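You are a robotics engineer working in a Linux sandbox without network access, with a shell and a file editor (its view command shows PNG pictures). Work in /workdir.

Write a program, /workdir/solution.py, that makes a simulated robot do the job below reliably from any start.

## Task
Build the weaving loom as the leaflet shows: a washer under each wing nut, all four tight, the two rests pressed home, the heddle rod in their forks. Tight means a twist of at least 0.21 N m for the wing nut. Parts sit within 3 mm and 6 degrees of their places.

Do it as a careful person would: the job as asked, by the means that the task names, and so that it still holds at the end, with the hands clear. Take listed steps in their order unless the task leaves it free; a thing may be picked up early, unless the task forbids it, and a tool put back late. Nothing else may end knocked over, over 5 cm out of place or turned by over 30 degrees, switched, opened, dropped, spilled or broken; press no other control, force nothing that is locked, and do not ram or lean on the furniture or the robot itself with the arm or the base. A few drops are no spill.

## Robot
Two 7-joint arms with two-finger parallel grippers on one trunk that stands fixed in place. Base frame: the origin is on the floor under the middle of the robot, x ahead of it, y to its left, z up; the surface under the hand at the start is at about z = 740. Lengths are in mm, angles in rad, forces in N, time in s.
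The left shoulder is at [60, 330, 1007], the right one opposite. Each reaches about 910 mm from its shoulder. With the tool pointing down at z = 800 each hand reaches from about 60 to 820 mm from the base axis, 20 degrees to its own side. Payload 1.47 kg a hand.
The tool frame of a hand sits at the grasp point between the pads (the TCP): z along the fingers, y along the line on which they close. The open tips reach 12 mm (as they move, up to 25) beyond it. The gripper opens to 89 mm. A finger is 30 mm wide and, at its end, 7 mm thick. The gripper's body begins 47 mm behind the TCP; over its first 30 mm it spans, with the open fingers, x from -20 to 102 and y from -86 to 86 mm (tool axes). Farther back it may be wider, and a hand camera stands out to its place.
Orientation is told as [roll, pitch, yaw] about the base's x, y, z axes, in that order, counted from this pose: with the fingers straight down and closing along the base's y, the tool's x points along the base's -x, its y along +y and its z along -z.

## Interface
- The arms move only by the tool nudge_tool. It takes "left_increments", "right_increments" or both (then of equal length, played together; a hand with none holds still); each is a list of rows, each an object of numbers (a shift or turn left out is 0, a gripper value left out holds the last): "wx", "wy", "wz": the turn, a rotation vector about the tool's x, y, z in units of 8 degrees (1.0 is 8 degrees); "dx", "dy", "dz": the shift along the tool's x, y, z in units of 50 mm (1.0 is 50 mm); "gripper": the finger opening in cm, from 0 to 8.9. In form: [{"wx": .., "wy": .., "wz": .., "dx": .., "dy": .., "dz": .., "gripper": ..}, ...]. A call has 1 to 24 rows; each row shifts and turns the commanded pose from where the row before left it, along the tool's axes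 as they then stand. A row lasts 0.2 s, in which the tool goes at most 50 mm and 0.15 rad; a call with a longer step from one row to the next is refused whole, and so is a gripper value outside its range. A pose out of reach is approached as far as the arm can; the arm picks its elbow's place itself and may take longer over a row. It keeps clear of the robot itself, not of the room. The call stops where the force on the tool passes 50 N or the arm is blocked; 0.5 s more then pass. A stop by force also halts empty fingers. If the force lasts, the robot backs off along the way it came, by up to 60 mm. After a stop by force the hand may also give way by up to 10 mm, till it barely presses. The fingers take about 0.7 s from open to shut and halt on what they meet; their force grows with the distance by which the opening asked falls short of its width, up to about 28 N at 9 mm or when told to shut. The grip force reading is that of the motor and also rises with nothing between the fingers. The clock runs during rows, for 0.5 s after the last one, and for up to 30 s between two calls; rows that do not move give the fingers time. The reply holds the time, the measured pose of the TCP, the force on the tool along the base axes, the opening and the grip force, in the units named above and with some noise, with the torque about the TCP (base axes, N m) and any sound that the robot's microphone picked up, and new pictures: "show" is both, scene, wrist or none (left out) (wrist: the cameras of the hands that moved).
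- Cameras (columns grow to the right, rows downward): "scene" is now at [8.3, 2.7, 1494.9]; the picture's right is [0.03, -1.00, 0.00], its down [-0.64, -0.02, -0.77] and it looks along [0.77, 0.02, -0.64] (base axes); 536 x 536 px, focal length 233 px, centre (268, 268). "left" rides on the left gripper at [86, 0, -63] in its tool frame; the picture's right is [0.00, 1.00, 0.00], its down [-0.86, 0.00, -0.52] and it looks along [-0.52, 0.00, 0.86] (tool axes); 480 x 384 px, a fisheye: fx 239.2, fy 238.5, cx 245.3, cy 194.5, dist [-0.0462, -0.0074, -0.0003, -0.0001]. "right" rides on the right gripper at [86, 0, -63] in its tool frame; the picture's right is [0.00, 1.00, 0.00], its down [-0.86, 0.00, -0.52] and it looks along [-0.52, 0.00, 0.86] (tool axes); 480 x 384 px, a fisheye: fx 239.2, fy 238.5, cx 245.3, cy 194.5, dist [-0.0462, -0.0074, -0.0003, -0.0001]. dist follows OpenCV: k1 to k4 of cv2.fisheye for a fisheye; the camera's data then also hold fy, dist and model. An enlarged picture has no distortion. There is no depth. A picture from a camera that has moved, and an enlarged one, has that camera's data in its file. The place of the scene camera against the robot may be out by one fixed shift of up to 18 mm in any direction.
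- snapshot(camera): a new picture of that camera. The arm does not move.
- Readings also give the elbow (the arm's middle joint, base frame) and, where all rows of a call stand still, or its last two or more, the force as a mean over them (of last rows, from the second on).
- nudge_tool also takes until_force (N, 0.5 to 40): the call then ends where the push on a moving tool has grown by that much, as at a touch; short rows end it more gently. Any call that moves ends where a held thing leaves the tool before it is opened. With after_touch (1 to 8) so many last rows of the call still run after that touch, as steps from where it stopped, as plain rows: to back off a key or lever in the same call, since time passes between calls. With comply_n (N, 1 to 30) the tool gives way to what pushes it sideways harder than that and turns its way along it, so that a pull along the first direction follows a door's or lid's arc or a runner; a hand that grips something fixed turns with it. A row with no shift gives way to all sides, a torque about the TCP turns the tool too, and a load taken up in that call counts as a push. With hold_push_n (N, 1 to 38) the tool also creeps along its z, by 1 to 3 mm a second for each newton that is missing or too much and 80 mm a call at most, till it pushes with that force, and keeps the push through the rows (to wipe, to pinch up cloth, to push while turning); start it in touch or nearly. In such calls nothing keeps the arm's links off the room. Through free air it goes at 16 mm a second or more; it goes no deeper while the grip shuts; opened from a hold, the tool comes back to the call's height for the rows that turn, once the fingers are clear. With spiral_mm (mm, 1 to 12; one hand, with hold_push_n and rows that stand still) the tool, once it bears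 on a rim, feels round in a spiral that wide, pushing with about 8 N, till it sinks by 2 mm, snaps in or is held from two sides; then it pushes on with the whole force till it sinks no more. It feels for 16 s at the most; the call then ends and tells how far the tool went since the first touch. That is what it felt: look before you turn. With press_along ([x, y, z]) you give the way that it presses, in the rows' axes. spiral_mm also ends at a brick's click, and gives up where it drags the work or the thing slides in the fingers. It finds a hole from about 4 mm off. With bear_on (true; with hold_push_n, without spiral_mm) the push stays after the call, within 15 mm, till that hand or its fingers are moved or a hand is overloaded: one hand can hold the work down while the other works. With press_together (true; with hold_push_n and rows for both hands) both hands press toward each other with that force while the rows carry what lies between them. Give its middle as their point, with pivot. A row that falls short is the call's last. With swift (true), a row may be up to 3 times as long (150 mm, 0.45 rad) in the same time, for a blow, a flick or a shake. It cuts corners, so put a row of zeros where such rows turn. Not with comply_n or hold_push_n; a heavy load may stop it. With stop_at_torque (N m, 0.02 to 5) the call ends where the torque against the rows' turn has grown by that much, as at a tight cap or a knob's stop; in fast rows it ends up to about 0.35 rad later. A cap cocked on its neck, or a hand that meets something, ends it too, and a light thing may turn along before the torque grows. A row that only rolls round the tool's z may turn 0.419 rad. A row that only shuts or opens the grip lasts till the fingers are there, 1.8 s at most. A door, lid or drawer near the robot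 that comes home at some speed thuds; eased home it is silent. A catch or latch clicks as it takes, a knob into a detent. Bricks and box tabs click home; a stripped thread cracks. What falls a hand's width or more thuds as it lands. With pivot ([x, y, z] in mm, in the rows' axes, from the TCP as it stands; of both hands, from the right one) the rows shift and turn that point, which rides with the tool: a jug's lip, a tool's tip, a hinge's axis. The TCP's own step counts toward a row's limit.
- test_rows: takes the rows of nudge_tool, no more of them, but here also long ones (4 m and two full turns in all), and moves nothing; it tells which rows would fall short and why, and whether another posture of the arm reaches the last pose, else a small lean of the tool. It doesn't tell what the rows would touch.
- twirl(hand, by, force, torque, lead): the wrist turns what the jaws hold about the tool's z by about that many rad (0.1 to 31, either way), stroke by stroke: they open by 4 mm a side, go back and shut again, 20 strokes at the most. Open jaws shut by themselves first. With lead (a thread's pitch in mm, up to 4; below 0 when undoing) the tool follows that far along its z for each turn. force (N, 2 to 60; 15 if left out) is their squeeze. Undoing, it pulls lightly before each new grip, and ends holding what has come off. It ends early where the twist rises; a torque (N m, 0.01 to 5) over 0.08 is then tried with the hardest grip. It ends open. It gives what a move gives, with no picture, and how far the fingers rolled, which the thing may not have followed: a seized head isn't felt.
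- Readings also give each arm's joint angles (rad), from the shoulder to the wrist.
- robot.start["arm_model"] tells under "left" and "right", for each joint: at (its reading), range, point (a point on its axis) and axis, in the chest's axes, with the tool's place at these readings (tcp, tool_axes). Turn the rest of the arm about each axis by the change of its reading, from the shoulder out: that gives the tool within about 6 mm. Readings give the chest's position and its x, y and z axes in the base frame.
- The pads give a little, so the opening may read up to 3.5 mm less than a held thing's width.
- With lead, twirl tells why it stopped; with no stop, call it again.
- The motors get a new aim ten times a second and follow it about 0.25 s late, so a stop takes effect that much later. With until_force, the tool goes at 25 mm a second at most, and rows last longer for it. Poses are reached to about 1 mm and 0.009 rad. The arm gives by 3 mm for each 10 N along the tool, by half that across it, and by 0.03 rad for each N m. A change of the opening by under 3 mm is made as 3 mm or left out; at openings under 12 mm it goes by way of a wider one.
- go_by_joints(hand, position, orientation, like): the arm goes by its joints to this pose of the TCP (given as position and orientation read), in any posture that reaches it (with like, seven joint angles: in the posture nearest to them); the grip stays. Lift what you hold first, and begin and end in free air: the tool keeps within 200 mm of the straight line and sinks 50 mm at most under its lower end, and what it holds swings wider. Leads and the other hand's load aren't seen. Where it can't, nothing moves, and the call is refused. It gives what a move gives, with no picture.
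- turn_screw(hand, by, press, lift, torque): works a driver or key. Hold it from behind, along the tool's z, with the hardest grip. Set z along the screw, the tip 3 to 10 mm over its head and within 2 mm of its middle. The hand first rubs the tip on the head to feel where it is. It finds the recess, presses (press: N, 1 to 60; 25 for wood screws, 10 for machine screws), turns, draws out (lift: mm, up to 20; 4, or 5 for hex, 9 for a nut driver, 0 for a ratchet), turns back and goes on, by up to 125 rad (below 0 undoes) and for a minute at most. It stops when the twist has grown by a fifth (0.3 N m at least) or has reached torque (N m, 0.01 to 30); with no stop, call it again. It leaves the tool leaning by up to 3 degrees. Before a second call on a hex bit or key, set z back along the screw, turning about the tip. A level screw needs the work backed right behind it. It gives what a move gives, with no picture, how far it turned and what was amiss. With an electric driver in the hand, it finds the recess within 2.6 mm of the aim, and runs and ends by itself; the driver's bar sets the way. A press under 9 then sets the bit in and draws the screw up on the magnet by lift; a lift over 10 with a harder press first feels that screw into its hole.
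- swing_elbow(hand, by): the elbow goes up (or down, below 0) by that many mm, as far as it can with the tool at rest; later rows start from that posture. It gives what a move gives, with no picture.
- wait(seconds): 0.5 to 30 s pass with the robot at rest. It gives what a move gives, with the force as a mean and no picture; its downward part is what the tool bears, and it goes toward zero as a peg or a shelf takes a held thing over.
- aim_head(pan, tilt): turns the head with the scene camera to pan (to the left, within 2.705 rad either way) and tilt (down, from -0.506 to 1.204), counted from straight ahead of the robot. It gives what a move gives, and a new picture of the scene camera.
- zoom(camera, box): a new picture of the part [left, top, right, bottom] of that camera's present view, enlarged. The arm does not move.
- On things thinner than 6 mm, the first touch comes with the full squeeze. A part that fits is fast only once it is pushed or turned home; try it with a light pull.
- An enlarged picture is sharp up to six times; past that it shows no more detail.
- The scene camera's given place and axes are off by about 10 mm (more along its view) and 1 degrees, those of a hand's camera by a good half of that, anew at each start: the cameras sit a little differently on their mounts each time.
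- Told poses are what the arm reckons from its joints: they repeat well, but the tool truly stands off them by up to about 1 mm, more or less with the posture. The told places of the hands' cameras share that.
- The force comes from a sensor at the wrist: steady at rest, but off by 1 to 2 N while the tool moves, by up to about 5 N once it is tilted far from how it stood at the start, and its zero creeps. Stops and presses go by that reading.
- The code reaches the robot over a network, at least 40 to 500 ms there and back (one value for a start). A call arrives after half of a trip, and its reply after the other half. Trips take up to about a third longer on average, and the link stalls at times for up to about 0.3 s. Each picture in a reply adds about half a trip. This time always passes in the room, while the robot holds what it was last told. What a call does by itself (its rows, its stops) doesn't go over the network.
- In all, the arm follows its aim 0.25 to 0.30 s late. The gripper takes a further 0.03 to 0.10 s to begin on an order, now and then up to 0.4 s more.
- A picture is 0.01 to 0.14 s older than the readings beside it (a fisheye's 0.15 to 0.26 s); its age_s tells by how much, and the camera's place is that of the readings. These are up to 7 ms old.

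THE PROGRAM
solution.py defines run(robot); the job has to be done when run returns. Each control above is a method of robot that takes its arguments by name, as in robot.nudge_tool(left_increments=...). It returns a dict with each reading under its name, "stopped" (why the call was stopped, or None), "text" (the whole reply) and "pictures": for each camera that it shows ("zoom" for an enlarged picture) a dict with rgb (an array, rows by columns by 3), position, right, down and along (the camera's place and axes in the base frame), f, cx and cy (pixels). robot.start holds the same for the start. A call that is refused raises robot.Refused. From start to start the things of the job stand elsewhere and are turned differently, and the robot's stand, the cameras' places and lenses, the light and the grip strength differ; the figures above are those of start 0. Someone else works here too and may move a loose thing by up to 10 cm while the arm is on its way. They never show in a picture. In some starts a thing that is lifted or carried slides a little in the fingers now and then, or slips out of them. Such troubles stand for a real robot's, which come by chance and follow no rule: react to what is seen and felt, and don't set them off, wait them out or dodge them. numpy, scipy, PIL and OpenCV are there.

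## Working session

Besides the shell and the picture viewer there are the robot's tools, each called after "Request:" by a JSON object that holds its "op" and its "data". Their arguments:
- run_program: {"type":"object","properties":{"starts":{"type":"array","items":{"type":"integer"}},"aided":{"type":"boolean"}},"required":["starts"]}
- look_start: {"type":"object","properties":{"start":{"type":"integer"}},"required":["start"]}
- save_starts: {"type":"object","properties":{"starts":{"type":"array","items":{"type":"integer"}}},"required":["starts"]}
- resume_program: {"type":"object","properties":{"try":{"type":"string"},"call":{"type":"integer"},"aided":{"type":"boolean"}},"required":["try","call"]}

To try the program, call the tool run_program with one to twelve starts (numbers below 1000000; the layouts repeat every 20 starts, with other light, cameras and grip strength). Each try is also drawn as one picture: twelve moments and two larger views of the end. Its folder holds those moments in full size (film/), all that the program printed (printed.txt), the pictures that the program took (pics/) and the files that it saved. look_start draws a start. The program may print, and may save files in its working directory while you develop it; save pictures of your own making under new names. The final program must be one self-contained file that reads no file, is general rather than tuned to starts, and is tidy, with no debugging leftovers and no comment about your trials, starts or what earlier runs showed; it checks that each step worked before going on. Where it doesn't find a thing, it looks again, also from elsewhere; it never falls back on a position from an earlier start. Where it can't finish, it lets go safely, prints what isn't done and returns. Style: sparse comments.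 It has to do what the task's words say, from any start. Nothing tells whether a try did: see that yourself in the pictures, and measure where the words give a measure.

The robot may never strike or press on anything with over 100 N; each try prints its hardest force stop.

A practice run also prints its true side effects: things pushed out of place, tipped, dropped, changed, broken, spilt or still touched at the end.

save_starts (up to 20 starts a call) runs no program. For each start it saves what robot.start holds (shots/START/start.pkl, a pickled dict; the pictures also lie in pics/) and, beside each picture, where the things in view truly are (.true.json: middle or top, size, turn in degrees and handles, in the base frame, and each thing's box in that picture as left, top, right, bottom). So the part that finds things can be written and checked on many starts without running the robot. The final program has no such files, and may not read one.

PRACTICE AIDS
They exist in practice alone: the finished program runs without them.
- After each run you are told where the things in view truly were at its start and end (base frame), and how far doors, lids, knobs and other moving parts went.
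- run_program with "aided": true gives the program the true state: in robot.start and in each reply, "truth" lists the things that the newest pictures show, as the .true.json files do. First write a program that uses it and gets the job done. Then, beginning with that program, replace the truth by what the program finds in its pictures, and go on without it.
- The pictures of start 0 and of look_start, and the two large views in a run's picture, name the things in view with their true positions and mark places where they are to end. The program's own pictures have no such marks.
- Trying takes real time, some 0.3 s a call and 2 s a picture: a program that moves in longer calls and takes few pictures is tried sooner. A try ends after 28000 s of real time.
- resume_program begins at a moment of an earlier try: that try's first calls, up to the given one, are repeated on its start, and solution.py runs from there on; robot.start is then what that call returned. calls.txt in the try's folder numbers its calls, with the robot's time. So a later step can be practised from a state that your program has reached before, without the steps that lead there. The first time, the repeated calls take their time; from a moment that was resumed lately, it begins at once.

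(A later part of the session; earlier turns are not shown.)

Request:
{"op": "run_program", "data": {"starts": [950,951,952,953,954,955,956,957,958,959,960,266], "aided": true}}

```text
start 950: the program crashed; ended at 641 s after 438 calls; force stops 3, the hardest at 50 N; side effects: none; picture: runs/033_start950/film.png
truly, at the start (base frame, mm): loom rail middle [719.0, 199.0, 773.0], turned -115.0 degrees; warp beam middle [635.0, 471.0, 761.0], turned 177.0 degrees; warp beam middle [637.0, 589.0, 761.0], turned 152.0 degrees; steel washer middle [569.0, -75.0, 758.0], turned -90.0 degrees; steel washer middle [629.0, -75.0, 758.0], turned -90.0 degrees; heddle rod middle [679.0, -17.0, 760.0], turned -90.0 degrees; heddle rest middle [686.0, -263.0, 757.0], turned -48.0 degrees; heddle rest middle [585.0, -252.0, 757.0], turned 90.0 degrees; wing nut middle [756.0, -252.0, 754.0], turned -149.0 degrees; wing nut middle [606.0, -162.0, 754.0], turned 179.0 degrees; wing nut middle [607.0, -125.0, 754.0], turned 65.0 degrees; wing nut middle [653.0, -210.0, 754.0], turned 112.0 degrees; loom rail middle [538.0, 267.0, 773.0], turned -87.0 degrees; work board middle [689.0, 170.0, 751.0], turned -90.0 degrees
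truly, at the end (base frame, mm): loom rail middle [719.0, 199.0, 773.0], turned -115.0 degrees; warp beam middle [635.0, 471.0, 761.0], turned 177.0 degrees; warp beam middle [637.0, 589.0, 761.0], turned 152.0 degrees; steel washer middle [517.0, -79.0, 750.0], turned -83.0 degrees; steel washer middle [570.0, -76.0, 758.0], turned 134.0 degrees; heddle rod middle [679.0, -17.0, 760.0], turned -90.0 degrees; heddle rest middle [686.0, -263.0, 757.0], turned -48.0 degrees; heddle rest middle [585.0, -252.0, 757.0], turned 90.0 degrees; wing nut middle [756.0, -252.0, 754.0], turned -149.0 degrees; wing nut middle [606.0, -162.0, 754.0], turned 179.0 degrees; wing nut middle [607.0, -125.0, 754.0], turned 65.0 degrees; wing nut middle [653.0, -210.0, 754.0], turned 112.0 degrees; loom rail middle [538.0, 267.0, 773.0], turned -87.0 degrees; work board middle [689.0, 170.0, 751.0], turned -90.0 degrees
nstance(sys.exc_info()[1], Trouble): say('BUG', traceback.format_exc())
                                                                                     ~~~^^^^^^^^^^^^^^^^^^^^^^^^^^^^^^^
  File "solution.py", line 2614, in say
    print(f'{now():6.1f} #{D.calls}' + ' ' * D.depth, *a, file=_LOG, flush=True)
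    ~~~~~^^^^^^^^^^^^^^^^^^^^^^^^^^^^^^^^^^^^^^^^^^^^^^^^^^^^^^^^^^^^^^^^^^^^^^^
  File "solution.py", line 2724, in print
    if sys.exc_info()[1] is not None and not isinstance(sys.exc_info()[1], Trouble): say('BUG', traceback.format_exc())
                                                                                                ~~~~~~~~~~~~~~~~~~~~^^
    return "".join(format_exception(sys.exception(), limit=limit, chain=chain))
                   ~~~~~~~~~~~~~~~~^^^^^^^^^^^^^^^^^^^^^^^^^^^^^^^^^^^^^^^^^^^
    return list(te.format(chain=chain, colorize=colorize))
    yield from _ctx.emit(exc.stack.format(colorize=colorize))
                         ~~~~~~~~~~~~~~~~^^^^^^^^^^^^^^^^^^^
    formatted_frame = self.format_frame_summary(frame_summary, colorize=colorize)
    if frame_summary._dedented_lines and frame_summary._dedented_lines.strip():
       ^^^^^^^^^^^^^^^^^^^^^^^^^^^^^
    self._lines_dedented = textwrap.dedent(self._lines)
                           ~~~~~~~~~~~~~~~^^^^^^^^^^^^^
    text = re.sub(r'(?m)^' + margin, '', text)
    return _compile(pattern, flags).sub(repl, string, count)
           ~~~~~~~~^^^^^^^^^^^^^^^^
RecursionError: maximum recursion depth exceeded

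start 951: the program ran to its end; ended at 453 s after 249 calls; force stops 0; side effects: none; picture: runs/033_start951/film.png
truly, at the start (base frame, mm): loom rail middle [692.0, 120.0, 773.0], turned -87.0 degrees; warp beam middle [659.0, 335.0, 761.0], turned 0.0 degrees; warp beam middle [612.0, 478.0, 761.0], turned -50.0 degrees; steel washer middle [569.0, -175.0, 758.0], turned -90.0 degrees; steel washer middle [629.0, -175.0, 758.0], turned -90.0 degrees; steel washer middle [689.0, -175.0, 758.0], turned -90.0 degrees; steel washer middle [749.0, -175.0, 758.0], turned -90.0 degrees; heddle rod middle [679.0, -117.0, 760.0], turned -90.0 degrees; heddle rest middle [559.0, -302.0, 776.0], turned 71.0 degrees; heddle rest middle [622.0, -253.0, 757.0], turned -109.0 degrees; wing nut middle [774.0, -268.0, 755.0], turned 172.0 degrees; wing nut middle [632.0, -367.0, 752.0], turned 101.0 degrees; wing nut middle [752.0, -316.0, 754.0], turned 131.0 degrees; wing nut middle [641.0, -301.0, 754.0], turned 4.0 degrees; loom rail middle [523.0, 66.0, 773.0], turned -115.0 degrees
truly, at the end (base frame, mm): loom rail middle [692.0, 120.0, 773.0], turned -87.0 degrees; warp beam middle [659.0, 335.0, 761.0], turned 0.0 degrees; warp beam middle [612.0, 478.0, 761.0], turned -50.0 degrees; steel washer middle [567.0, -175.0, 758.0], turned -134.0 degrees; steel washer middle [629.0, -175.0, 758.0], turned -90.0 degrees; steel washer middle [689.0, -175.0, 758.0], turned -90.0 degrees; steel washer middle [749.0, -175.0, 758.0], turned -90.0 degrees; heddle rod middle [679.0, -117.0, 760.0], turned -90.0 degrees; heddle rest middle [572.0, -277.0, 769.0], turned 35.0 degrees; heddle rest middle [623.0, -252.0, 757.0], turned -110.0 degrees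; wing nut middle [632.0, -367.0, 752.0], turned 101.0 degrees; wing nut middle [752.0, -316.0, 754.0], turned 131.0 degrees; wing nut middle [641.0, -301.0, 754.0], turned 4.0 degrees; loom rail middle [523.0, 66.0, 773.0], turned -115.0 degrees; work board middle [689.0, 70.0, 751.0], turned -90.0 degrees
right ok at 452;

start 952: the program ran to its end; ended at 580 s after 437 calls; force stops 2, the hardest at 50 N; side effects: none; picture: runs/033_start952/film.png
truly, at the start (base frame, mm): loom rail middle [639.0, 265.0, 773.0], turned 0.0 degrees; warp beam middle [641.0, 331.0, 761.0], turned 9.0 degrees; warp beam middle [564.0, 488.0, 761.0], turned 86.0 degrees; steel washer middle [519.0, -175.0, 758.0], turned -90.0 degrees; steel washer middle [579.0, -175.0, 758.0], turned -90.0 degrees; steel washer middle [639.0, -175.0, 758.0], turned -90.0 degrees; heddle rod middle [629.0, -117.0, 760.0], turned -90.0 degrees; heddle rest middle [523.0, -261.0, 757.0], turned 161.0 degrees; heddle rest middle [617.0, -352.0, 757.0], turned 58.0 degrees; wing nut middle [718.0, -269.0, 755.0], turned -125.0 degrees; wing nut middle [739.0, -209.0, 754.0], turned -133.0 degrees; wing nut middle [607.0, -294.0, 754.0], turned -101.0 degrees; wing nut middle [696.0, -357.0, 754.0], turned -126.0 degrees; loom rail middle [509.0, 65.0, 773.0], turned 123.0 degrees; work board middle [639.0, 70.0, 751.0], turned -90.0 degrees
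truly, at the end (base frame, mm): loom rail middle [641.0, 265.0, 773.0], turned 0.0 degrees; warp beam middle [641.0, 331.0, 761.0], turned 9.0 degrees; warp beam middle [564.0, 488.0, 761.0], turned 86.0 degrees; steel washer middle [451.0, 308.0, 745.0], turned -166.0 degrees; steel washer middle [462.0, 506.0, 750.0], turned -36.0 degrees; steel washer middle [639.0, -175.0, 758.0], turned -90.0 degrees; steel washer middle [699.0, -175.0, 758.0], turned -90.0 degrees; heddle rod middle [629.0, -117.0, 760.0], turned -90.0 degrees; heddle rest middle [523.0, -261.0, 757.0], turned 161.0 degrees; heddle rest middle [617.0, -352.0, 757.0], turned 58.0 degrees; wing nut middle [718.0, -269.0, 755.0], turned -125.0 degrees; wing nut middle [739.0, -209.0, 754.0], turned -133.0 degrees; wing nut middle [607.0, -294.0, 754.0], turned -101.0 degrees; wing nut middle [696.0, -357.0, 754.0], turned -126.0 degrees; loom rail middle [509.0, 65.0, 773.0], turned 123.0 degrees; work board middle [639.0, 70.0, 751.0], turned -90.0 degrees
corner ok at 164; board ok at 315; corner failed at 578;

start 953: the program ran to its end; ended at 472 s after 286 calls; force stops 0; side effects: none; picture: runs/033_start953/film.png
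truly, at the start (base frame, mm): loom rail middle [691.0, 191.0, 773.0], turned -128.0 degrees; warp beam middle [587.0, 414.0, 761.0], turned -19.0 degrees; warp beam middle [628.0, 533.0, 761.0], turned 13.0 degrees; steel washer middle [519.0, -75.0, 758.0], turned -90.0 degrees; steel washer middle [579.0, -75.0, 758.0], turned -90.0 degrees; steel washer middle [639.0, -75.0, 758.0], turned -90.0 degrees; heddle rod middle [629.0, -17.0, 760.0], turned -90.0 degrees; heddle rest middle [589.0, -231.0, 757.0], turned 167.0 degrees; heddle rest middle [630.0, -253.0, 757.0], turned 66.0 degrees; wing nut middle [493.0, -192.0, 754.0], turned -93.0 degrees; wing nut middle [715.0, -229.0, 754.0], turned -119.0 degrees; wing nut middle [741.0, -168.0, 754.0], turned -36.0 degrees; wing nut middle [499.0, -237.0, 754.0], turned -41.0 degrees; loom rail middle [501.0, 200.0, 773.0], turned 102.0 degrees; work board middle [639.0, 170.0, 751.0], turned -90.0 degrees
truly, at the end (base frame, mm): loom rail middle [691.0, 191.0, 773.0], turned -128.0 degrees; warp beam middle [586.0, 415.0, 761.0], turned -19.0 degrees; warp beam middle [628.0, 533.0, 761.0], turned 13.0 degrees; steel washer middle [519.0, -75.0, 758.0], turned -90.0 degrees; steel washer middle [579.0, -75.0, 758.0], turned -90.0 degrees; steel washer middle [639.0, -75.0, 758.0], turned -90.0 degrees; heddle rod middle [629.0, -17.0, 760.0], turned -90.0 degrees; heddle rest middle [589.0, -231.0, 757.0], turned 167.0 degrees; heddle rest middle [630.0, -253.0, 757.0], turned 66.0 degrees; wing nut middle [493.0, -192.0, 754.0], turned -93.0 degrees; wing nut middle [715.0, -229.0, 754.0], turned -119.0 degrees; wing nut middle [741.0, -168.0, 754.0], turned -36.0 degrees; wing nut middle [499.0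, -237.0, 754.0], turned -41.0 degrees; loom rail middle [501.0, 200.0, 773.0], turned 102.0 degrees; pompom kit box middle [294.0, -609.0, 758.0], turned 3.0 degrees; work board middle [639.0, 170.0, 751.0], turned -90.0 degrees
right ok at 276; board ok at 471;

start 954: the program ran to its end; ended at 476 s after 383 calls; force stops 2, the hardest at 50 N; side effects: none; picture: runs/033_start954/film.png
truly, at the start (base frame, mm): loom rail middle [677.0, 62.0, 773.0], turned -80.0 degrees; warp beam middle [609.0, 235.0, 761.0], turned 0.0 degrees; warp beam middle [657.0, 372.0, 761.0], turned -32.0 degrees; steel washer middle [519.0, -275.0, 758.0], turned -90.0 degrees; steel washer middle [579.0, -275.0, 758.0], turned -90.0 degrees; steel washer middle [639.0, -275.0, 758.0], turned -90.0 degrees; heddle rod middle [629.0, -217.0, 760.0], turned -90.0 degrees; heddle rest middle [529.0, -458.0, 757.0], turned 5.0 degrees; heddle rest middle [590.0, -413.0, 757.0], turned 156.0 degrees; wing nut middle [744.0, -389.0, 755.0], turned -37.0 degrees; wing nut middle [574.0, -325.0, 754.0], turned -162.0 degrees; wing nut middle [678.0, -325.0, 754.0], turned -124.0 degrees; wing nut middle [692.0, -434.0, 754.0], turned 49.0 degrees; loom rail middle [481.0, 32.0, 773.0], turned -26.0 degrees; work board middle [639.0, -30.0, 751.0], turned -90.0 degrees
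truly, at the end (base frame, mm): loom rail middle [677.0, 62.0, 773.0], turned -80.0 degrees; warp beam middle [609.0, 235.0, 761.0], turned 0.0 degrees; warp beam middle [657.0, 372.0, 761.0], turned -32.0 degrees; steel washer middle [367.0, 545.0, 741.0], turned 155.0 degrees; steel washer middle [579.0, -275.0, 758.0], turned -157.0 degrees; steel washer middle [639.0, -275.0, 758.0], turned -90.0 degrees; steel washer middle [699.0, -275.0, 758.0], turned -90.0 degrees; heddle rod middle [629.0, -217.0, 760.0], turned -90.0 degrees; heddle rest middle [529.0, -458.0, 757.0], turned 5.0 degrees; heddle rest middle [590.0, -413.0, 757.0], turned 156.0 degrees; wing nut middle [744.0, -389.0, 755.0], turned -37.0 degrees; wing nut middle [574.0, -325.0, 754.0], turned -162.0 degrees; wing nut middle [678.0, -325.0, 754.0], turned -124.0 degrees; wing nut middle [692.0, -434.0, 754.0], turned 49.0 degrees; loom rail middle [482.0, 33.0, 773.0], turned -27.0 degrees
rail ok at 182; table failed at 475;

start 955: the program crashed; ended at 641 s after 425 calls; force stops 2, the hardest at 50 N; side effects: loom washer1 is still touched; picture: runs/033_start955/film.png
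truly, at the start (base frame, mm): loom rail middle [719.0, 211.0, 773.0], turned 110.0 degrees; warp beam middle [643.0, 435.0, 761.0], turned -4.0 degrees; warp beam middle [563.0, 574.0, 761.0], turned 166.0 degrees; steel washer middle [519.0, -75.0, 758.0], turned -90.0 degrees; steel washer middle [579.0, -75.0, 758.0], turned -90.0 degrees; heddle rod middle [629.0, -17.0, 760.0], turned -90.0 degrees; heddle rest middle [645.0, -258.0, 757.0], turned -113.0 degrees; heddle rest middle [742.0, -214.0, 757.0], turned 0.0 degrees; wing nut middle [540.0, -265.0, 753.0], turned 31.0 degrees; wing nut middle [707.0, -118.0, 754.0], turned 3.0 degrees; wing nut middle [507.0, -155.0, 754.0], turned -118.0 degrees; wing nut middle [682.0, -176.0, 754.0], turned -20.0 degrees; loom rail middle [465.0, 78.0, 773.0], turned -18.0 degrees; work board middle [639.0, 170.0, 751.0], turned -90.0 degrees
truly, at the end (base frame, mm): loom rail middle [719.0, 211.0, 773.0], turned 110.0 degrees; warp beam middle [643.0, 435.0, 761.0], turned -4.0 degrees; warp beam middle [563.0, 574.0, 761.0], turned 166.0 degrees; steel washer middle [519.0, -75.0, 758.0], turned -90.0 degrees; steel washer middle [401.0, 757.0, 741.0], turned -58.0 degrees; heddle rod middle [629.0, -17.0, 760.0], turned -90.0 degrees; heddle rest middle [645.0, -258.0, 757.0], turned -113.0 degrees; heddle rest middle [742.0, -214.0, 757.0], turned 0.0 degrees; wing nut middle [540.0, -265.0, 753.0], turned 31.0 degrees; wing nut middle [707.0, -118.0, 754.0], turned 3.0 degrees; wing nut middle [507.0, -155.0, 754.0], turned -118.0 degrees; wing nut middle [682.0, -176.0, 754.0], turned -20.0 degrees; loom rail middle [465.0, 78.0, 773.0], turned -18.0 degrees; pompom kit box middle [294.0, -609.0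, 758.0], turned 3.0 degrees; yarn skein middle [299.0, -699.0, 759.0], turned 4.0 degrees; label feeder middle [535.0, -664.0, 777.0], turned -90.0 degrees
4, in say
    print(f'{now():6.1f} #{D.calls}' + ' ' * D.depth, *a, file=_LOG, flush=True)
    ~~~~~^^^^^^^^^^^^^^^^^^^^^^^^^^^^^^^^^^^^^^^^^^^^^^^^^^^^^^^^^^^^^^^^^^^^^^^
  File "solution.py", line 2724, in print
    if sys.exc_info()[1] is not None and not isinstance(sys.exc_info()[1], Trouble): say('BUG', traceback.format_exc())
                                                                                                ~~~~~~~~~~~~~~~~~~~~^^
    return "".join(format_exception(sys.exception(), limit=limit, chain=chain))
                   ~~~~~~~~~~~~~~~~^^^^^^^^^^^^^^^^^^^^^^^^^^^^^^^^^^^^^^^^^^^
    te = TracebackException(type(value), value, tb, limit=limit, compact=True)
    context = TracebackException(
        type(e.__context__),
    ...<6 lines>...
        max_group_depth=max_group_depth,
        _seen=_seen)
    self.stack = StackSummary._extract_from_extended_frame_gen(
                 ~~~~~~~~~~~~~~~~~~~~~~~~~~~~~~~~~~~~~~~~~~~~~^
        _walk_tb_with_full_positions(exc_traceback),
        ^^^^^^^^^^^^^^^^^^^^^^^^^^^^^^^^^^^^^^^^^^^^
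        limit=limit, lookup_lines=lookup_lines,
        ^^^^^^^^^^^^^^^^^^^^^^^^^^^^^^^^^^^^^^^
        capture_locals=capture_locals)
        ^^^^^^^^^^^^^^^^^^^^^^^^^^^^^^
    f.line
    self._set_lines()
    ~~~~~~~~~~~~~~~^^
    line = linecache.getline(self.filename, lineno).rstrip()
           ~~~~~~~~~~~~~~~~~^^^^^^^^^^^^^^^^^^^^^^^
    lines = getlines(filename, module_globals)
RecursionError: maximum recursion depth exceeded

start 956: the program ran to its end; ended at 611 s after 410 calls; force stops 1, the hardest at 50 N; side effects: none; picture: runs/033_start956/film.png
truly, at the start (base frame, mm): loom rail middle [687.0, 41.0, 773.0], turned -89.0 degrees; warp beam middle [609.0, 285.0, 761.0], turned 0.0 degrees; warp beam middle [646.0, 435.0, 761.0], turned 93.0 degrees; steel washer middle [519.0, -225.0, 758.0], turned -90.0 degrees; heddle rod middle [629.0, -167.0, 760.0], turned -90.0 degrees; heddle rest middle [515.0, -326.0, 757.0], turned 86.0 degrees; heddle rest middle [679.0, -322.0, 757.0], turned 150.0 degrees; wing nut middle [607.0, -408.0, 755.0], turned -48.0 degrees; wing nut middle [609.0, -295.0, 754.0], turned 29.0 degrees; wing nut middle [672.0, -409.0, 754.0], turned 84.0 degrees; wing nut middle [743.0, -264.0, 754.0], turned -156.0 degrees; loom rail middle [489.0, 114.0, 773.0], turned -159.0 degrees; work board middle [639.0, 20.0, 751.0], turned -90.0 degrees
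truly, at the end (base frame, mm): loom rail middle [687.0, 41.0, 773.0], turned -89.0 degrees; warp beam middle [609.0, 285.0, 761.0], turned 0.0 degrees; warp beam middle [646.0, 435.0, 761.0], turned 93.0 degrees; steel washer middle [461.0, -33.0, 750.0], turned -101.0 degrees; steel washer middle [579.0, -225.0, 758.0], turned -90.0 degrees; steel washer middle [639.0, -225.0, 758.0], turned -90.0 degrees; steel washer middle [464.0, -80.0, 750.0], turned -91.0 degrees; heddle rod middle [629.0, -167.0, 760.0], turned -90.0 degrees; heddle rest middle [515.0, -326.0, 757.0], turned 86.0 degrees; heddle rest middle [679.0, -322.0, 757.0], turned 150.0 degrees; wing nut middle [607.0, -408.0, 755.0], turned -48.0 degrees; wing nut middle [609.0, -295.0, 754.0], turned 29.0 degrees; wing nut middle [672.0, -409.0, 754.0], turned 84.0 degrees; wing nut middle [743.0, -264.0, 754.0], turned -156.0 degrees; loom rail middle [489.0, 114.0, 773.0], turned -159.0 degrees
R failed at 363; R failed at 606;

start 957: the program ran to its end; ended at 437 s after 252 calls; force stops 0; side effects: none; picture: runs/033_start957/film.png
truly, at the start (base frame, mm): loom rail middle [668.0, 154.0, 773.0], turned -70.0 degrees; warp beam middle [609.0, 335.0, 761.0], turned 0.0 degrees; warp beam middle [558.0, 465.0, 761.0], turned -17.0 degrees; steel washer middle [519.0, -175.0, 758.0], turned -90.0 degrees; steel washer middle [579.0, -175.0, 758.0], turned -90.0 degrees; heddle rod middle [629.0, -117.0, 760.0], turned -90.0 degrees; heddle rest middle [551.0, -358.0, 757.0], turned -37.0 degrees; heddle rest middle [644.0, -385.0, 753.0], turned 153.0 degrees; wing nut middle [689.0, -233.0, 755.0], turned -22.0 degrees; wing nut middle [551.0, -249.0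, 754.0], turned 152.0 degrees; wing nut middle [732.0, -293.0, 754.0], turned -141.0 degrees; loom rail middle [452.0, 92.0, 772.0], turned 159.0 degrees; work board middle [639.0, 70.0, 751.0], turned -90.0 degrees
truly, at the end (base frame, mm): loom rail middle [668.0, 154.0, 773.0], turned -70.0 degrees; warp beam middle [609.0, 335.0, 761.0], turned 0.0 degrees; warp beam middle [558.0, 465.0, 761.0], turned -17.0 degrees; steel washer middle [519.0, -175.0, 758.0], turned -90.0 degrees; steel washer middle [450.0, 332.0, 741.0], turned -102.0 degrees; steel washer middle [639.0, -175.0, 758.0], turned -90.0 degrees; steel washer middle [699.0, -175.0, 758.0], turned -90.0 degrees; heddle rod middle [629.0, -117.0, 760.0], turned -90.0 degrees; heddle rest middle [551.0, -358.0, 757.0], turned -37.0 degrees; heddle rest middle [644.0, -385.0, 753.0], turned 153.0 degrees; wing nut middle [687.0, -232.0, 755.0], turned -22.0 degrees; wing nut middle [551.0, -249.0, 754.0], turned 152.0 degrees; wing nut middle [742.0, -247.0, 754.0], turned 7.0 degrees; wing nut middle [732.0, -293.0, 754.0], turned -141.0 degrees; loom rail middle [452.0, 92.0, 772.0], turned 159.0 degrees; work board middle [639.0, 70.0, 751.0], turned -90.0 degrees
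R ok at 430;

start 958: the program ran to its end; ended at 566 s after 431 calls; force stops 0; side effects: none; picture: runs/033_start958/film.png
truly, at the start (base frame, mm): loom rail middle [689.0, 315.0, 773.0], turned 0.0 degrees; warp beam middle [689.0, 543.0, 761.0], turned -18.0 degrees; warp beam middle [673.0, 426.0, 761.0], turned -5.0 degrees; steel washer middle [569.0, -125.0, 758.0], turned -90.0 degrees; steel washer middle [629.0, -125.0, 758.0], turned -90.0 degrees; heddle rod middle [679.0, -67.0, 760.0], turned -90.0 degrees; heddle rest middle [620.0, -230.0, 757.0], turned -24.0 degrees; heddle rest middle [779.0, -228.0, 757.0], turned -25.0 degrees; wing nut middle [537.0, -228.0, 755.0], turned -24.0 degrees; wing nut middle [633.0, -308.0, 755.0], turned 30.0 degrees; wing nut middle [583.0, -179.0, 754.0], turned 180.0 degrees; loom rail middle [555.0, 66.0, 773.0], turned -3.0 degrees; work board middle [689.0, 120.0, 751.0], turned -90.0 degrees
truly, at the end (base frame, mm): loom rail middle [724.0, 303.0, 773.0], turned 91.0 degrees; warp beam middle [633.0, 184.0, 781.0], turned 1.0 degrees; warp beam middle [631.0, 421.0, 781.0], turned 0.0 degrees; steel washer middle [570.0, -126.0, 758.0], turned -90.0 degrees; steel washer middle [723.0, 421.0, 786.0], turned -82.0 degrees; heddle rod middle [679.0, -67.0, 760.0], turned -90.0 degrees; heddle rest middle [619.0, -230.0, 757.0], turned -24.0 degrees; heddle rest middle [779.0, -229.0, 757.0], turned -25.0 degrees; wing nut middle [537.0, -228.0, 755.0], turned -24.0 degrees; wing nut middle [633.0, -308.0, 755.0], turned 30.0 degrees; wing nut middle [583.0, -179.0, 754.0], turned 180.0 degrees; loom rail middle [540.0, 302.0, 773.0], turned 90.0 degrees; pompom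 kit box middle [344.0, -659.0, 758.0], turned 3.0 degrees; blue baby t-shirt middle [982.0, 469.0, 778.0], its own corners (two of the hem, then the upper outer ends) [[935.0, 429.0, 746.0], [963.0, 445.0, 746.0], [1062.0, 417.0, 750.0], [944.0, 559.0, 745.0]], the middle of its top edge [1062.0, 511.0, 751.0], 23% lying open; sewing tub middle [979.0, 480.0, 775.0], turned -90.0 degrees; yarn skein middle [349.0, -749.0, 759.0], turned 4.0 degrees
frame ok at 280; inside ok at 566;

start 959: the program crashed; ended at 640 s after 435 calls; force stops 0; side effects: none; picture: runs/033_start959/film.png
truly, at the start (base frame, mm): loom rail middle [689.0, 265.0, 773.0], turned 0.0 degrees; warp beam middle [659.0, 335.0, 761.0], turned 0.0 degrees; warp beam middle [657.0, 470.0, 761.0], turned 39.0 degrees; steel washer middle [569.0, -175.0, 758.0], turned -90.0 degrees; steel washer middle [629.0, -175.0, 758.0], turned -90.0 degrees; heddle rod middle [679.0, -117.0, 760.0], turned -90.0 degrees; heddle rest middle [789.0, -319.0, 757.0], turned 123.0 degrees; heddle rest middle [733.0, -366.0, 757.0], turned 138.0 degrees; wing nut middle [569.0, -242.0, 758.0], turned -70.0 degrees; wing nut middle [613.0, -218.0, 755.0], turned 176.0 degrees; wing nut middle [742.0, -245.0, 754.0], turned -63.0 degrees; wing nut middle [685.0, -354.0, 754.0], turned -48.0 degrees; loom rail middle [559.0, 104.0, 773.0], turned -172.0 degrees; work board middle [689.0, 70.0, 751.0], turned -90.0 degrees
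truly, at the end (base frame, mm): loom rail middle [713.0, 200.0, 773.0], turned 90.0 degrees; warp beam middle [622.0, 79.0, 781.0], turned -179.0 degrees; warp beam middle [621.0, 316.0, 781.0], turned 1.0 degrees; steel washer middle [569.0, -175.0, 758.0], turned -90.0 degrees; steel washer middle [629.0, -175.0, 758.0], turned -90.0 degrees; steel washer middle [875.0, -134.0, 748.0], turned -130.0 degrees; heddle rod middle [679.0, -117.0, 760.0], turned -90.0 degrees; heddle rest middle [789.0, -319.0, 757.0], turned 123.0 degrees; heddle rest middle [733.0, -366.0, 757.0], turned 138.0 degrees; wing nut middle [569.0, -242.0, 758.0], turned -70.0 degrees; wing nut middle [613.0, -218.0, 755.0], turned 176.0 degrees; wing nut middle [742.0, -245.0, 754.0], turned -63.0 degrees; wing nut middle [685.0, -354.0, 754.0], turned -48.0 degrees; loom rail middle [530.0, 197.0, 773.0], turned -90.0 degrees; pompom kit box middle [344.0, -709.0, 758.0], turned 3.0 degrees; yarn skein middle [349.0, -799.0, 759.0], turned 4.0 degrees
4, in say
    print(f'{now():6.1f} #{D.calls}' + ' ' * D.depth, *a, file=_LOG, flush=True)
    ~~~~~^^^^^^^^^^^^^^^^^^^^^^^^^^^^^^^^^^^^^^^^^^^^^^^^^^^^^^^^^^^^^^^^^^^^^^^
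  File "solution.py", line 2724, in print
    if sys.exc_info()[1] is not None and not isinstance(sys.exc_info()[1], Trouble): say('BUG', traceback.format_exc())
                                                                                                ~~~~~~~~~~~~~~~~~~~~^^
    return "".join(format_exception(sys.exception(), limit=limit, chain=chain))
                   ~~~~~~~~~~~~~~~~^^^^^^^^^^^^^^^^^^^^^^^^^^^^^^^^^^^^^^^^^^^
    te = TracebackException(type(value), value, tb, limit=limit, compact=True)
    context = TracebackException(
        type(e.__context__),
    ...<6 lines>...
        max_group_depth=max_group_depth,
        _seen=_seen)
    self.stack = StackSummary._extract_from_extended_frame_gen(
                 ~~~~~~~~~~~~~~~~~~~~~~~~~~~~~~~~~~~~~~~~~~~~~^
        _walk_tb_with_full_positions(exc_traceback),
        ^^^^^^^^^^^^^^^^^^^^^^^^^^^^^^^^^^^^^^^^^^^^
        limit=limit, lookup_lines=lookup_lines,
        ^^^^^^^^^^^^^^^^^^^^^^^^^^^^^^^^^^^^^^^
        capture_locals=capture_locals)
        ^^^^^^^^^^^^^^^^^^^^^^^^^^^^^^
    f.line
    self._set_lines()
    ~~~~~~~~~~~~~~~^^
    line = linecache.getline(self.filename, lineno).rstrip()
           ~~~~~~~~~~~~~~~~~^^^^^^^^^^^^^^^^^^^^^^^
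    lines = getlines(filename, module_globals)
RecursionError: maximum recursion depth exceeded

start 960: the program ran to its end; ended at 481 s after 341 calls; force stops 0; side effects: none; picture: runs/033_start960/film.png
truly, at the start (base frame, mm): loom rail middle [660.0, 229.0, 773.0], turned 11.0 degrees; warp beam middle [659.0, 385.0, 761.0], turned 0.0 degrees; warp beam middle [706.0, 442.0, 761.0], turned -178.0 degrees; steel washer middle [569.0, -125.0, 758.0], turned -90.0 degrees; steel washer middle [629.0, -125.0, 758.0], turned -90.0 degrees; heddle rod middle [679.0, -67.0, 760.0], turned -90.0 degrees; heddle rest middle [765.0, -304.0, 757.0], turned 51.0 degrees; heddle rest middle [793.0, -139.0, 757.0], turned -25.0 degrees; wing nut middle [741.0, -238.0, 755.0], turned -52.0 degrees; wing nut middle [627.0, -328.0, 748.0], turned -5.0 degrees; wing nut middle [691.0, -229.0, 754.0], turned 126.0 degrees; wing nut middle [738.0, -177.0, 754.0], turned -174.0 degrees; loom rail middle [594.0, 55.0, 773.0], turned 33.0 degrees; work board middle [689.0, 120.0, 751.0], turned -90.0 degrees
truly, at the end (base frame, mm): loom rail middle [533.0, 204.0, 773.0], turned -90.0 degrees; warp beam middle [625.0, 86.0, 781.0], turned 0.0 degrees; warp beam middle [625.0, 322.0, 781.0], turned 180.0 degrees; steel washer middle [569.0, -125.0, 758.0], turned -90.0 degrees; steel washer middle [629.0, -125.0, 758.0], turned -90.0 degrees; heddle rod middle [679.0, -67.0, 760.0], turned -90.0 degrees; heddle rest middle [765.0, -304.0, 757.0], turned 51.0 degrees; heddle rest middle [793.0, -139.0, 757.0], turned -25.0 degrees; wing nut middle [741.0, -238.0, 755.0], turned -52.0 degrees; wing nut middle [627.0, -329.0, 748.0], turned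 -5.0 degrees; wing nut middle [691.0, -229.0, 754.0], turned 126.0 degrees; wing nut middle [738.0, -177.0, 754.0], turned -174.0 degrees; loom rail middle [718.0, 203.0, 773.0], turned -90.0 degrees; pompom kit box middle [344.0, -659.0, 758.0], turned 3.0 degrees; yarn skein middle [349.0, -749.0, 759.0], turned 4.0 degrees; label feeder middle [585.0, -714.0, 777.0], turned -90.0 degrees
frame ok at 309; shear [625.  203.2  -0.1   0.4] at 480;

start 266: the program crashed; ended at 133 s after 86 calls; force stops 0; side effects: none; picture: runs/033_start266/film.png
truly, at the start (base frame, mm): loom rail middle [639.0, 265.0, 773.0], turned 0.0 degrees; warp beam middle [651.0, 317.0, 761.0], turned 180.0 degrees; warp beam middle [583.0, 472.0, 761.0], turned -167.0 degrees; steel washer middle [519.0, -175.0, 758.0], turned -90.0 degrees; steel washer middle [579.0, -175.0, 758.0], turned -90.0 degrees; steel washer middle [639.0, -175.0, 758.0], turned -90.0 degrees; heddle rod middle [629.0, -117.0, 760.0], turned -90.0 degrees; heddle rest middle [576.0, -240.0, 757.0], turned 133.0 degrees; heddle rest middle [588.0, -317.0, 757.0], turned 12.0 degrees; wing nut middle [671.0, -357.0, 755.0], turned 60.0 degrees; wing nut middle [742.0, -216.0, 754.0], turned -79.0 degrees; wing nut middle [714.0, -266.0, 754.0], turned 171.0 degrees; wing nut middle [487.0, -262.0, 754.0], turned 166.0 degrees; loom rail middle [542.0, 125.0, 773.0], turned 28.0 degrees; work board middle [639.0, 70.0, 751.0], turned -90.0 degrees
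truly, at the end (base frame, mm): loom rail middle [639.0, 265.0, 773.0], turned 0.0 degrees; warp beam middle [651.0, 317.0, 761.0], turned 180.0 degrees; warp beam middle [583.0, 472.0, 761.0], turned -167.0 degrees; steel washer middle [519.0, -175.0, 758.0], turned -90.0 degrees; steel washer middle [579.0, -175.0, 758.0], turned -90.0 degrees; steel washer middle [639.0, -175.0, 758.0], turned -90.0 degrees; steel washer middle [699.0, -175.0, 758.0], turned -90.0 degrees; heddle rod middle [629.0, -117.0, 760.0], turned -90.0 degrees; heddle rest middle [577.0, -241.0, 757.0], turned 133.0 degrees; heddle rest middle [588.0, -317.0, 757.0], turned 12.0 degrees; wing nut middle [671.0, -357.0, 755.0], turned 60.0 degrees; wing nut middle [742.0, -216.0, 754.0], turned -79.0 degrees; wing nut middle [714.0, -266.0, 754.0], turned 171.0 degrees; wing nut middle [487.0, -262.0, 754.0], turned 166.0 degrees; loom rail middle [542.0, 125.0, 773.0], turned 28.0 degrees; work board middle [639.0, 70.0, 751.0], turned -90.0 degrees
if sys.exc_info()[1] is not None and not isinstance(sys.exc_info()[1], Trouble): say('BUG', traceback.format_exc())
                                                                                                ~~~~~~~~~~~~~~~~~~~~^^
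    return "".join(format_exception(sys.exception(), limit=limit, chain=chain))
                   ~~~~~~~~~~~~~~~~^^^^^^^^^^^^^^^^^^^^^^^^^^^^^^^^^^^^^^^^^^^
    te = TracebackException(type(value), value, tb, limit=limit, compact=True)
    self.stack = StackSummary._extract_from_extended_frame_gen(
                 ~~~~~~~~~~~~~~~~~~~~~~~~~~~~~~~~~~~~~~~~~~~~~^
        _walk_tb_with_full_positions(exc_traceback),
        ^^^^^^^^^^^^^^^^^^^^^^^^^^^^^^^^^^^^^^^^^^^^
        limit=limit, lookup_lines=lookup_lines,
        ^^^^^^^^^^^^^^^^^^^^^^^^^^^^^^^^^^^^^^^
        capture_locals=capture_locals)
        ^^^^^^^^^^^^^^^^^^^^^^^^^^^^^^
    f.line
    self._set_lines()
    ~~~~~~~~~~~~~~~^^
    line = linecache.getline(self.filename, lineno).rstrip()
           ~~~~~~~~~~~~~~~~~^^^^^^^^^^^^^^^^^^^^^^^
    lines = getlines(filename, module_globals)
    return updatecache(filename, module_globals)
    data = lazy_entry[0]()
    return get_source(name, *args, **kwargs)
RecursionError: maximum recursion depth exceeded
```

```bash
cd /workdir; grep -n "class Trouble" -A 14 geom.py; sed -n 120,191p dev.py | cut -c1-220 | grep -n -i -E "limit|Stop|Exit|def print|def run" ; for n in 950 952; do echo == $n; grep -E 'RESULT|PRINT|FLAT|flat|rub|clasp|ROLLED|grip|inspect|!|lower' runs/033_start$n/dev.log | cut -c1-190 | sed -n 8,62p; done
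```

```text
10:class Trouble(Exception):
11-    pass
12-
13-
14-class Lost(Trouble):
15-    pass
16-
17-
18-class Refusal(Trouble):
19-    pass
20-
21-
22-MISHAPS = Trouble, ValueError, IndexError, cv2.error
23-
24-
37:            if now() > D.limit or time.time() - D.t0 > D.real: raise RuntimeError('dev time limit')
69:def run(robot):
== 950
 109.4 #76    ! nudge_tool stopped in row 8 (left hand): the force on the tool changed by as much as was asked; the commanded pose now lies on the row's line, as far along as the tool got | 
 109.4 #76  lower -0.42 miss [0.42 0.54] F [ 0.2 -0.2  0.2] w 0.0
 115.5 #80    ! nudge_tool stopped in row 6 (left hand): the force on the tool changed by as much as was asked; the commanded pose now lies on the row's line, as far along as the tool got | 
 115.5 #80  rub l [636.4 310.6 774.9] [ -17.9 -209.8    0. ] [0.4, 0.5, 9.5]z-0.1 [-0.8, 0.3, 11.4]z-0.1 [0.2, 0.7, 12.1]z-0.1 [0.0, -0.1, 0.6]z0.3 went [-1.3 -9.   0.3]
 115.5 #80 PRINT the left hand was stopped: stopped in row 6 (left hand): the force on the tool changed by as much as was asked; the commanded pose now lies on the row's line, as far along a
 159.4 #112 flat v49 [631.7 297.3 749.8] d [-0.6  0.7  0. ] edge 236.1 board [0. 0.] brink 599.0 met 0.99
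 172.2 #120    ! nudge_tool stopped in row 8 (left hand): the force on the tool changed by as much as was asked; the commanded pose now lies on the row's line, as far along as the tool got |
 172.2 #120  lower -0.08 miss [-0.17 -0.1 ] F [0.2 0.  0.4] w 0.0
 180.3 #125    ! nudge_tool stopped in row 4 (left hand): the force on the tool changed by as much as was asked; the commanded pose now lies on the row's line, as far along as the tool got |
 180.3 #125  rub l [631.5 297.2 775.2] [ -13.5 -217.     0. ] [0.4, -0.9, 9.5]z-0.1 [-0.8, -0.9, 11.4]z-0.1 [-0.9, -1.0, 11.4]z-0.1 [-1.0, 4.9, 12.9]z-0.3 [-0.4, -0.6, 0.8]z0.0 went [ -1.5 -
 180.3 #125 PRINT the left hand was stopped: stopped in row 4 (left hand): the force on the tool changed by as much as was asked; the commanded pose now lies on the row's line, as far along 
 226.7 #157 flat v68 [624.5 267.6 749.8] d [1.  0.3 0. ] edge 243.4 board [0. 0.] brink 599.0 met 1.00
 241.4 #167    ! nudge_tool stopped in row 8 (left hand): the force on the tool changed by as much as was asked; the commanded pose now lies on the row's line, as far along as the tool got |
 241.4 #167  lower -0.18 miss [0.14 0.33] F [0.5 0.3 0.4] w 0.0
 249.6 #172    ! nudge_tool stopped in row 5 (left hand): the force on the tool passed its limit at 50 N (the readings are from after the stop); the commanded pose is now the measured one | 
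 249.6 #172  rub l [624.6 267.9 775.1] [ -26.3 -207.4    0. ] [0.4, -0.4, 7.7]z-0.1 [-0.4, 0.0, 12.2]z-0.1 [-0.4, 0.0, 12.5]z-0.1 [0.0, 5.1, 12.0]z-0.4 [0.0, 0.1, 0.2]z0.3 went [ -4.3 -36.3 
 249.6 #172 PRINT the left hand was stopped: stopped in row 5 (left hand): the force on the tool passed its limit at 50 N (the readings are from after the stop); the commanded pose is now th
 288.4 #204 flat v87 [617.1 232.4 749.8] d [0.2 0.8 0. ] edge 250.8 board [0. 0.] brink 599.0 met 0.98
 298.6 #210    ! nudge_tool stopped in row 8 (left hand): the force on the tool changed by as much as was asked; the commanded pose now lies on the row's line, as far along as the tool got |
 298.6 #210  lower -0.20 miss [ 0.74 -0.64] F [0.  0.1 0.5] w 0.0
 304.9 #214    ! nudge_tool stopped in row 7 (left hand): the force on the tool changed by as much as was asked; the commanded pose now lies on the row's line, as far along as the tool got |
 304.9 #214  rub l [617.8 231.8 775.1] [ -38.8 -212.3    0. ] [0.4, -0.3, 7.9]z-0.1 [0.3, 0.0, 12.4]z-0.1 [0.1, -0.2, 12.5]z-0.1 [-0.6, -0.3, 0.3]z-0.1 went [ -3.6 -13.6  -0.1]
 304.9 #214 PRINT the left hand was stopped: stopped in row 7 (left hand): the force on the tool changed by as much as was asked; the commanded pose now lies on the row's line, as far along 
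 324.1 #241 RESULT board failed
 351.6 #247 inspect v106 l <washer [628.2 -75.8 757.5] yaw 0.1 tilt 0.0> d [-0.1 -0.6  1.4 -0.   0.1  0. ] met 1.00
 351.6 #247 clasp <[628. -76. 758.] left c0.2 w18+14 p-0/r0->p0 [537. 550. 757.]>
 357.1 #250  lower 0.03 miss [-0.28  0.15] F [ 0.4  0.1 -0.3] w 32.0
 358.3 #251  grip 9.1 17.9
 370.8 #257 lower -2.61 miss [-0.11 -1.33] F [0.6 0.5 0.3] w 17.9
 374.1 #259 FLAT [537. 550. 749.]
 378.2 #263 flat v108 [535.3 548.2 749.8] d [-1.8 -1.9  0. ] edge 0.0 board [1.1 0. ] brink 599.0 met 0.96
 387.8 #269    ! nudge_tool stopped in row 8 (left hand): the force on the tool changed by as much as was asked; the commanded pose now lies on the row's line, as far along as the tool got |
 387.8 #269  lower -0.30 miss [0.26 0.22] F [0.8 0.1 0.5] w 0.0
 396.7 #274    ! nudge_tool stopped in row 8 (left hand): the force on the tool passed its limit at 50 N (the readings are from after the stop); the commanded pose is now the measured one | 
 396.7 #274  rub l [535.6 548.4 775. ] [-17.2  51.9   0. ] [0.5, 1.1, 7.7]z-0.1 [0.6, 0.6, 10.4]z-0.1 [-0.5, 0.4, 12.3]z-0.1 [0.9, -4.6, 12.8]z-0.1 [-0.6, 0.5, 2.4]z0.0 went [-17.5  47.1   0
 396.7 #274 PRINT the left hand was stopped: stopped in row 8 (left hand): the force on the tool passed its limit at 50 N (the readings are from after the stop); the commanded pose is now th
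 438.6 #306 flat v127 [520.4 592.3 749.8] d [0.5 0.5 0. ] edge 0.0 board [ 0.1 -0.9] brink 599.0 met 0.97
 449.2 #313    ! nudge_tool stopped in row 8 (left hand): the force on the tool changed by as much as was asked; the commanded pose now lies on the row's line, as far along as the tool got |
 449.2 #313  lower -0.21 miss [ 0.24 -0.08] F [0.7 0.4 0.4] w 0.0
 457.0 #318  rub l [520.6 592.2 775.1] [-9.  13.7  0. ] [0.7, 0.6, 8.7]z-0.1 [0.2, 1.4, 10.0]z-0.1 [1.1, 1.3, 11.0]z-0.1 [2.6, -3.9, 13.2]z-0.2 [0.0, 0.3, 0.1]z-0.2 went [-9.2 13.9 -0.2]
 460.5 #321  flat v128 [511.9 604.9 749.8] d [ 0.5 -1.1 -0. ] edge 5.2 board [-0.   0.1] brink 599.0 met 0.87
 466.5 #325 flat v129 [609.9 216.  749.8] d [1.3 0.5 0.1] edge 259.1 board [0. 0.] brink 599.0 met 0.99
 480.1 #334    ! nudge_tool stopped in row 8 (left hand): the force on the tool changed by as much as was asked; the commanded pose now lies on the row's line, as far along as the tool got |
 480.1 #334  lower -0.31 miss [ 0.17 -0.66] F [0.5 0.7 0.6] w 0.0
 502.4 #345  rub l [610.1 215.3 775. ] [ -50.5 -196.6    0. ] [1.0, -0.1, 8.2]z-0.1 [-0.8, 0.4, 11.8]z-0.1 [-0.8, 0.5, 11.6]z-0.1 [-0.4, 5.4, 13.4]z-0.1 [-0.2, 4.4, 12.0]z-0.2 [0.5, 4.7, 11.
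 506.0 #348  flat v130 [563.6  27.1 749.8] d [ 4.2  7.7 -0. ] edge 216.2 board [0. 0.] brink 599.0 met 0.97
 513.8 #352 inspect v131 l <washer [511.9 604.6 749.1] yaw 135.1 tilt 0.0> d [-0.2  0.2  0.1  0.   0.  -0. ] met 1.00
 513.8 #352 clasp <[512. 605. 750.] left c2.6 w18+6 p-14/r0->p-14 [570. -76. 757.]>
 519.8 #355  lower -0.37 miss [-0.18  1.13] F [0.6 0.5 0.4] w 23.8
 521.0 #356  grip 9.1 17.9
 538.3 #367    ! nudge_tool stopped in row 7 (left hand): the force on the tool changed by as much as was asked; the commanded pose now lies on the row's line, as far along as the tool got |
 538.3 #367  lower 0.26 miss [-0.02 -0.65] F [0.8 0.3 0.3] w 17.9
 541.6 #370  inspect v134 l <washer [569.5 -76.  757.2] yaw 0.1 tilt 0.0> d [-0.1  0.3 -0.1  0.1 -0.2 -0. ] met 1.00
 561.7 #382    ! nudge_tool stopped in row 7 (right hand): the force on the tool changed by as much as was asked; the commanded pose now lies on the row's line, as far along as the tool got 
 561.7 #382  lower 0.63 miss [-0.21 -0.37] F [-0.2  0.1  0.4] w 0.0
== 952
 104.7 #79    ! nudge_tool stopped in row 8 (left hand): the force on the tool changed by as much as was asked; the commanded pose now lies on the row's line, as far along as the tool got | 
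 104.7 #79  lower -0.93 miss [0.3  0.15] F [-0.5  0.1 -0.3] w 0.0
 114.6 #85  rub l [511.4 469.9 774.4] [-40.6  29.3   0. ] [-0.6, 0.7, 8.2]z-0.1 [0.3, 0.5, 9.5]z-0.1 [-0.6, 0.5, 11.4]z-0.1 [3.2, -2.5, 10.2]z-0.1 [3.6, -3.2, 12.4]z0.2 [-0.4, 0.2, 0.5]z0.3 
 117.9 #88  flat v31 [471.2 498.1 750. ] d [ 0.6 -0.9  0.1] edge 13.5 board [-0.3  0. ] brink 599.0 met 1.00
 124.9 #93    ! nudge_tool stopped in row 8 (left hand): the force on the tool changed by as much as was asked; the commanded pose now lies on the row's line, as far along as the tool got | 
 124.9 #93  lower -0.85 miss [0.93 0.73] F [-0.6  0.1 -0.3] w 0.0
 131.6 #98  rub l [472.1 498.8 774.6] [-7.7  7.8  0. ] [0.4, 0.5, 6.6]z-0.1 [0.9, 1.1, 9.9]z-0.1 [2.0, 1.0, 11.0]z-0.1 [2.9, -4.1, 11.6]z-0.1 [0.5, 0.3, 0.0]z-0.2 went [-8.4  7.8 -0.2]
 134.9 #101  flat v32 [463.1 504.8 749.8] d [-0.3 -1.  -0.2] edge 4.4 board [-0.2 -0.3] brink 599.0 met 1.00
 136.5 #103 inspect v33 l <washer [463.1 504.8 749. ] yaw 134.9 tilt 0.0> d [-0.1 -0.  -0.   0.   0.   0. ] met 1.00
 136.5 #103 clasp <[463. 505. 750.] left c0.8 w18+14 p0/r0->p-0 [ 519. -176.  757.]>
 144.8 #109  lower -0.50 miss [ 0.19 -0.01] F [-0.4  0.2 -0.3] w 32.1
 146.1 #110  grip 9.1 17.6
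 160.5 #120  lower -0.69 miss [-0.04  0.87] F [-0.7  0.8  1.6] w 17.6
 163.6 #123  inspect v36 l <washer [ 519.9 -175.7  756.3] yaw 179.6 tilt 0.0> d [-0.6  0.2 -0.  -0.1 -0.4  0. ] met 1.00
 163.6 #123 RESULT corner ok
 167.4 #125 inspect v37 l <washer [ 519.5 -176.2  756.7] yaw 179.6 tilt 0.0> d [ 0.3  0.4  0.4 -0.  -0.   0. ] met 1.00
 167.4 #125 clasp <[ 520. -176.  758.] left c0.3 w18+14 p0/r0->p0 [510. 169. 757.]>
 175.7 #131  lower 0.19 miss [-0.44  0.27] F [ 0.   0.1 -0.2] w 31.6
 177.5 #132  grip 9.1 17.6
 189.5 #138 lower -2.51 miss [-0.11  0.43] F [-0.7  0.  -0.4] w 17.6
 192.6 #140 FLAT [510. 169. 749.]
 198.5 #144 flat v39 [510.9 169.3 749.8] d [1.2 0.6 0. ] edge 0.0 board [0. 0.] brink 599.0 met 1.00
 207.6 #150    ! nudge_tool stopped in row 8 (left hand): the force on the tool changed by as much as was asked; the commanded pose now lies on the row's line, as far along as the tool got |
 207.6 #150  lower -0.72 miss [ 0.32 -0.56] F [-0.9  0.3  0.8] w 0.0
 220.9 #158  rub l [511.2 168.7 774.6] [-41.1  89.4   0. ] [0.8, -0.3, 6.2]z-0.1 [-0.4, 0.3, 11.8]z-0.1 [-0.5, 0.4, 11.7]z-0.1 [1.5, -3.5, 9.1]z0.0 [2.3, -4.5, 11.3]z-0.2 [2.6, -5.7, 13.6]z0
 224.2 #161  flat v40 [472.1 255.2 749.8] d [ 2.4 -3.5 -0. ] edge 29.8 board [-0.1  0. ] brink 599.0 met 1.00
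 233.0 #167    ! nudge_tool stopped in row 8 (left hand): the force on the tool changed by as much as was asked; the commanded pose now lies on the row's line, as far along as the tool got |
 233.0 #167  lower -0.67 miss [ 0.18 -0.24] F [-0.7  0.2  0. ] w 0.0
 240.5 #172    ! nudge_tool stopped in row 4 (left hand): the force on the tool changed by as much as was asked; the commanded pose now lies on the row's line, as far along as the tool got |
 240.5 #172  rub l [472.3 255.  774.6] [ -2.2 203.5   0. ] [-0.2, 0.5, 7.2]z-0.1 [0.6, 0.3, 8.7]z-0.1 [-0.3, 0.5, 10.9]z-0.1 [-2.2, -5.2, 13.1]z-0.2 [-0.3, 0.1, 0.1]z0.1 went [-1.7 33.4  0.1
 240.5 #172 PRINT the left hand was stopped: stopped in row 4 (left hand): the force on the tool changed by as much as was asked; the commanded pose now lies on the row's line, as far along 
 283.5 #204 flat v59 [467.9 288.3 749.9] d [ 0.1 -0.3  0.1] edge 0.0 board [ 0.1 -0. ] brink 599.0 met 1.00
 294.4 #211    ! nudge_tool stopped in row 8 (left hand): the force on the tool changed by as much as was asked; the commanded pose now lies on the row's line, as far along as the tool got |
 294.4 #211  lower -0.82 miss [ 0.34 -0.22] F [-0.6  0.4  0.2] w 0.0
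 300.4 #215    ! nudge_tool stopped in row 8 (left hand): the force on the tool passed its limit at 50 N (the readings are from after the stop); the commanded pose is now the measured one | 
 300.4 #215  rub l [468.2 288.1 774.5] [  2.2 210.4   0. ] [1.3, 0.4, 5.0]z-0.1 [0.2, 0.6, 8.9]z-0.2 [0.9, 0.8, 10.1]z-0.2 [0.2, -0.3, 0.0]z0.0 went [-0.3 20.9  0. ]
 300.4 #215 PRINT the left hand was stopped: stopped in row 8 (left hand): the force on the tool passed its limit at 50 N (the readings are from after the stop); the commanded pose is now th
 315.1 #242 RESULT board ok
 341.1 #248 inspect v78 l <washer [ 579.6 -174.9  756.6] yaw -0.1 tilt 0.0> d [-0.5 -1.1  0.5 -0.   0.   0. ] met 1.00
 341.1 #248 clasp <[ 580. -175.  757.] left c1.7 w18+6 p7/r0->p7 [490. 449. 757.]>
 347.2 #251  lower -0.15 miss [0.61 0.02] F [-0.3  0.1 -0.1] w 24.0
 348.3 #252  grip 9.1 18.1
 359.4 #258 lower -2.90 miss [ 0.21 -0.29] F [-0.9  0.3  0.2] w 18.1
 362.5 #260 FLAT [490. 449. 749.]
 366.2 #264 flat v80 [489.7 448.3 749.9] d [-0.2 -0.4  0.1] edge 0.0 board [ 0.1 -0. ] brink 599.0 met 1.00
 375.6 #270    ! nudge_tool stopped in row 8 (left hand): the force on the tool changed by as much as was asked; the commanded pose now lies on the row's line, as far along as the tool got |
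 375.6 #270  lower -0.83 miss [-0.15  0.31] F [-0.6  0.4  0.3] w 0.0
 381.2 #274    ! nudge_tool stopped in row 6 (left hand): the force on the tool changed by as much as was asked; the commanded pose now lies on the row's line, as far along as the tool got |
 381.2 #274  rub l [489.6 448.6 774.5] [-19.6  50.4   0. ] [-0.3, 0.7, 6.6]z-0.1 [0.1, 0.3, 10.0]z-0.1 [-0.1, 0.2, 9.7]z-0.1 [0.6, 0.1, 0.5]z0.1 went [-5.1  9.5  0.1]
 381.2 #274 PRINT the left hand was stopped: stopped in row 6 (left hand): the force on the tool changed by as much as was asked; the commanded pose now lies on the row's line, as far along 
 421.4 #306 flat v99 [473.5 452.7 749.8] d [-0.3  0.4  0. ] edge 0.0 board [-0.4  0. ] brink 599.0 met 1.00
 430.9 #312    ! nudge_tool stopped in row 8 (left hand): the force on the tool changed by as much as was asked; the commanded pose now lies on the row's line, as far along as the tool got |
 430.9 #312  lower -0.69 miss [0.37 0.05] F [-0.4  0.1  0.6] w 0.0
 436.5 #316    ! nudge_tool stopped in row 6 (left hand): the force on the tool changed by as much as was asked; the commanded pose now lies on the row's line, as far along as the tool got |
 436.5 #316  rub l [473.9 452.8 774.6] [-3.8 46.   0. ] [-0.3, 0.2, 6.9]z0.0 [0.7, 0.2, 8.2]z0.0 [-0.2, -0.1, 10.6]z-0.1 [-0.3, -0.4, 0.0]z0.3 went [-3.  11.2  0.3]
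```

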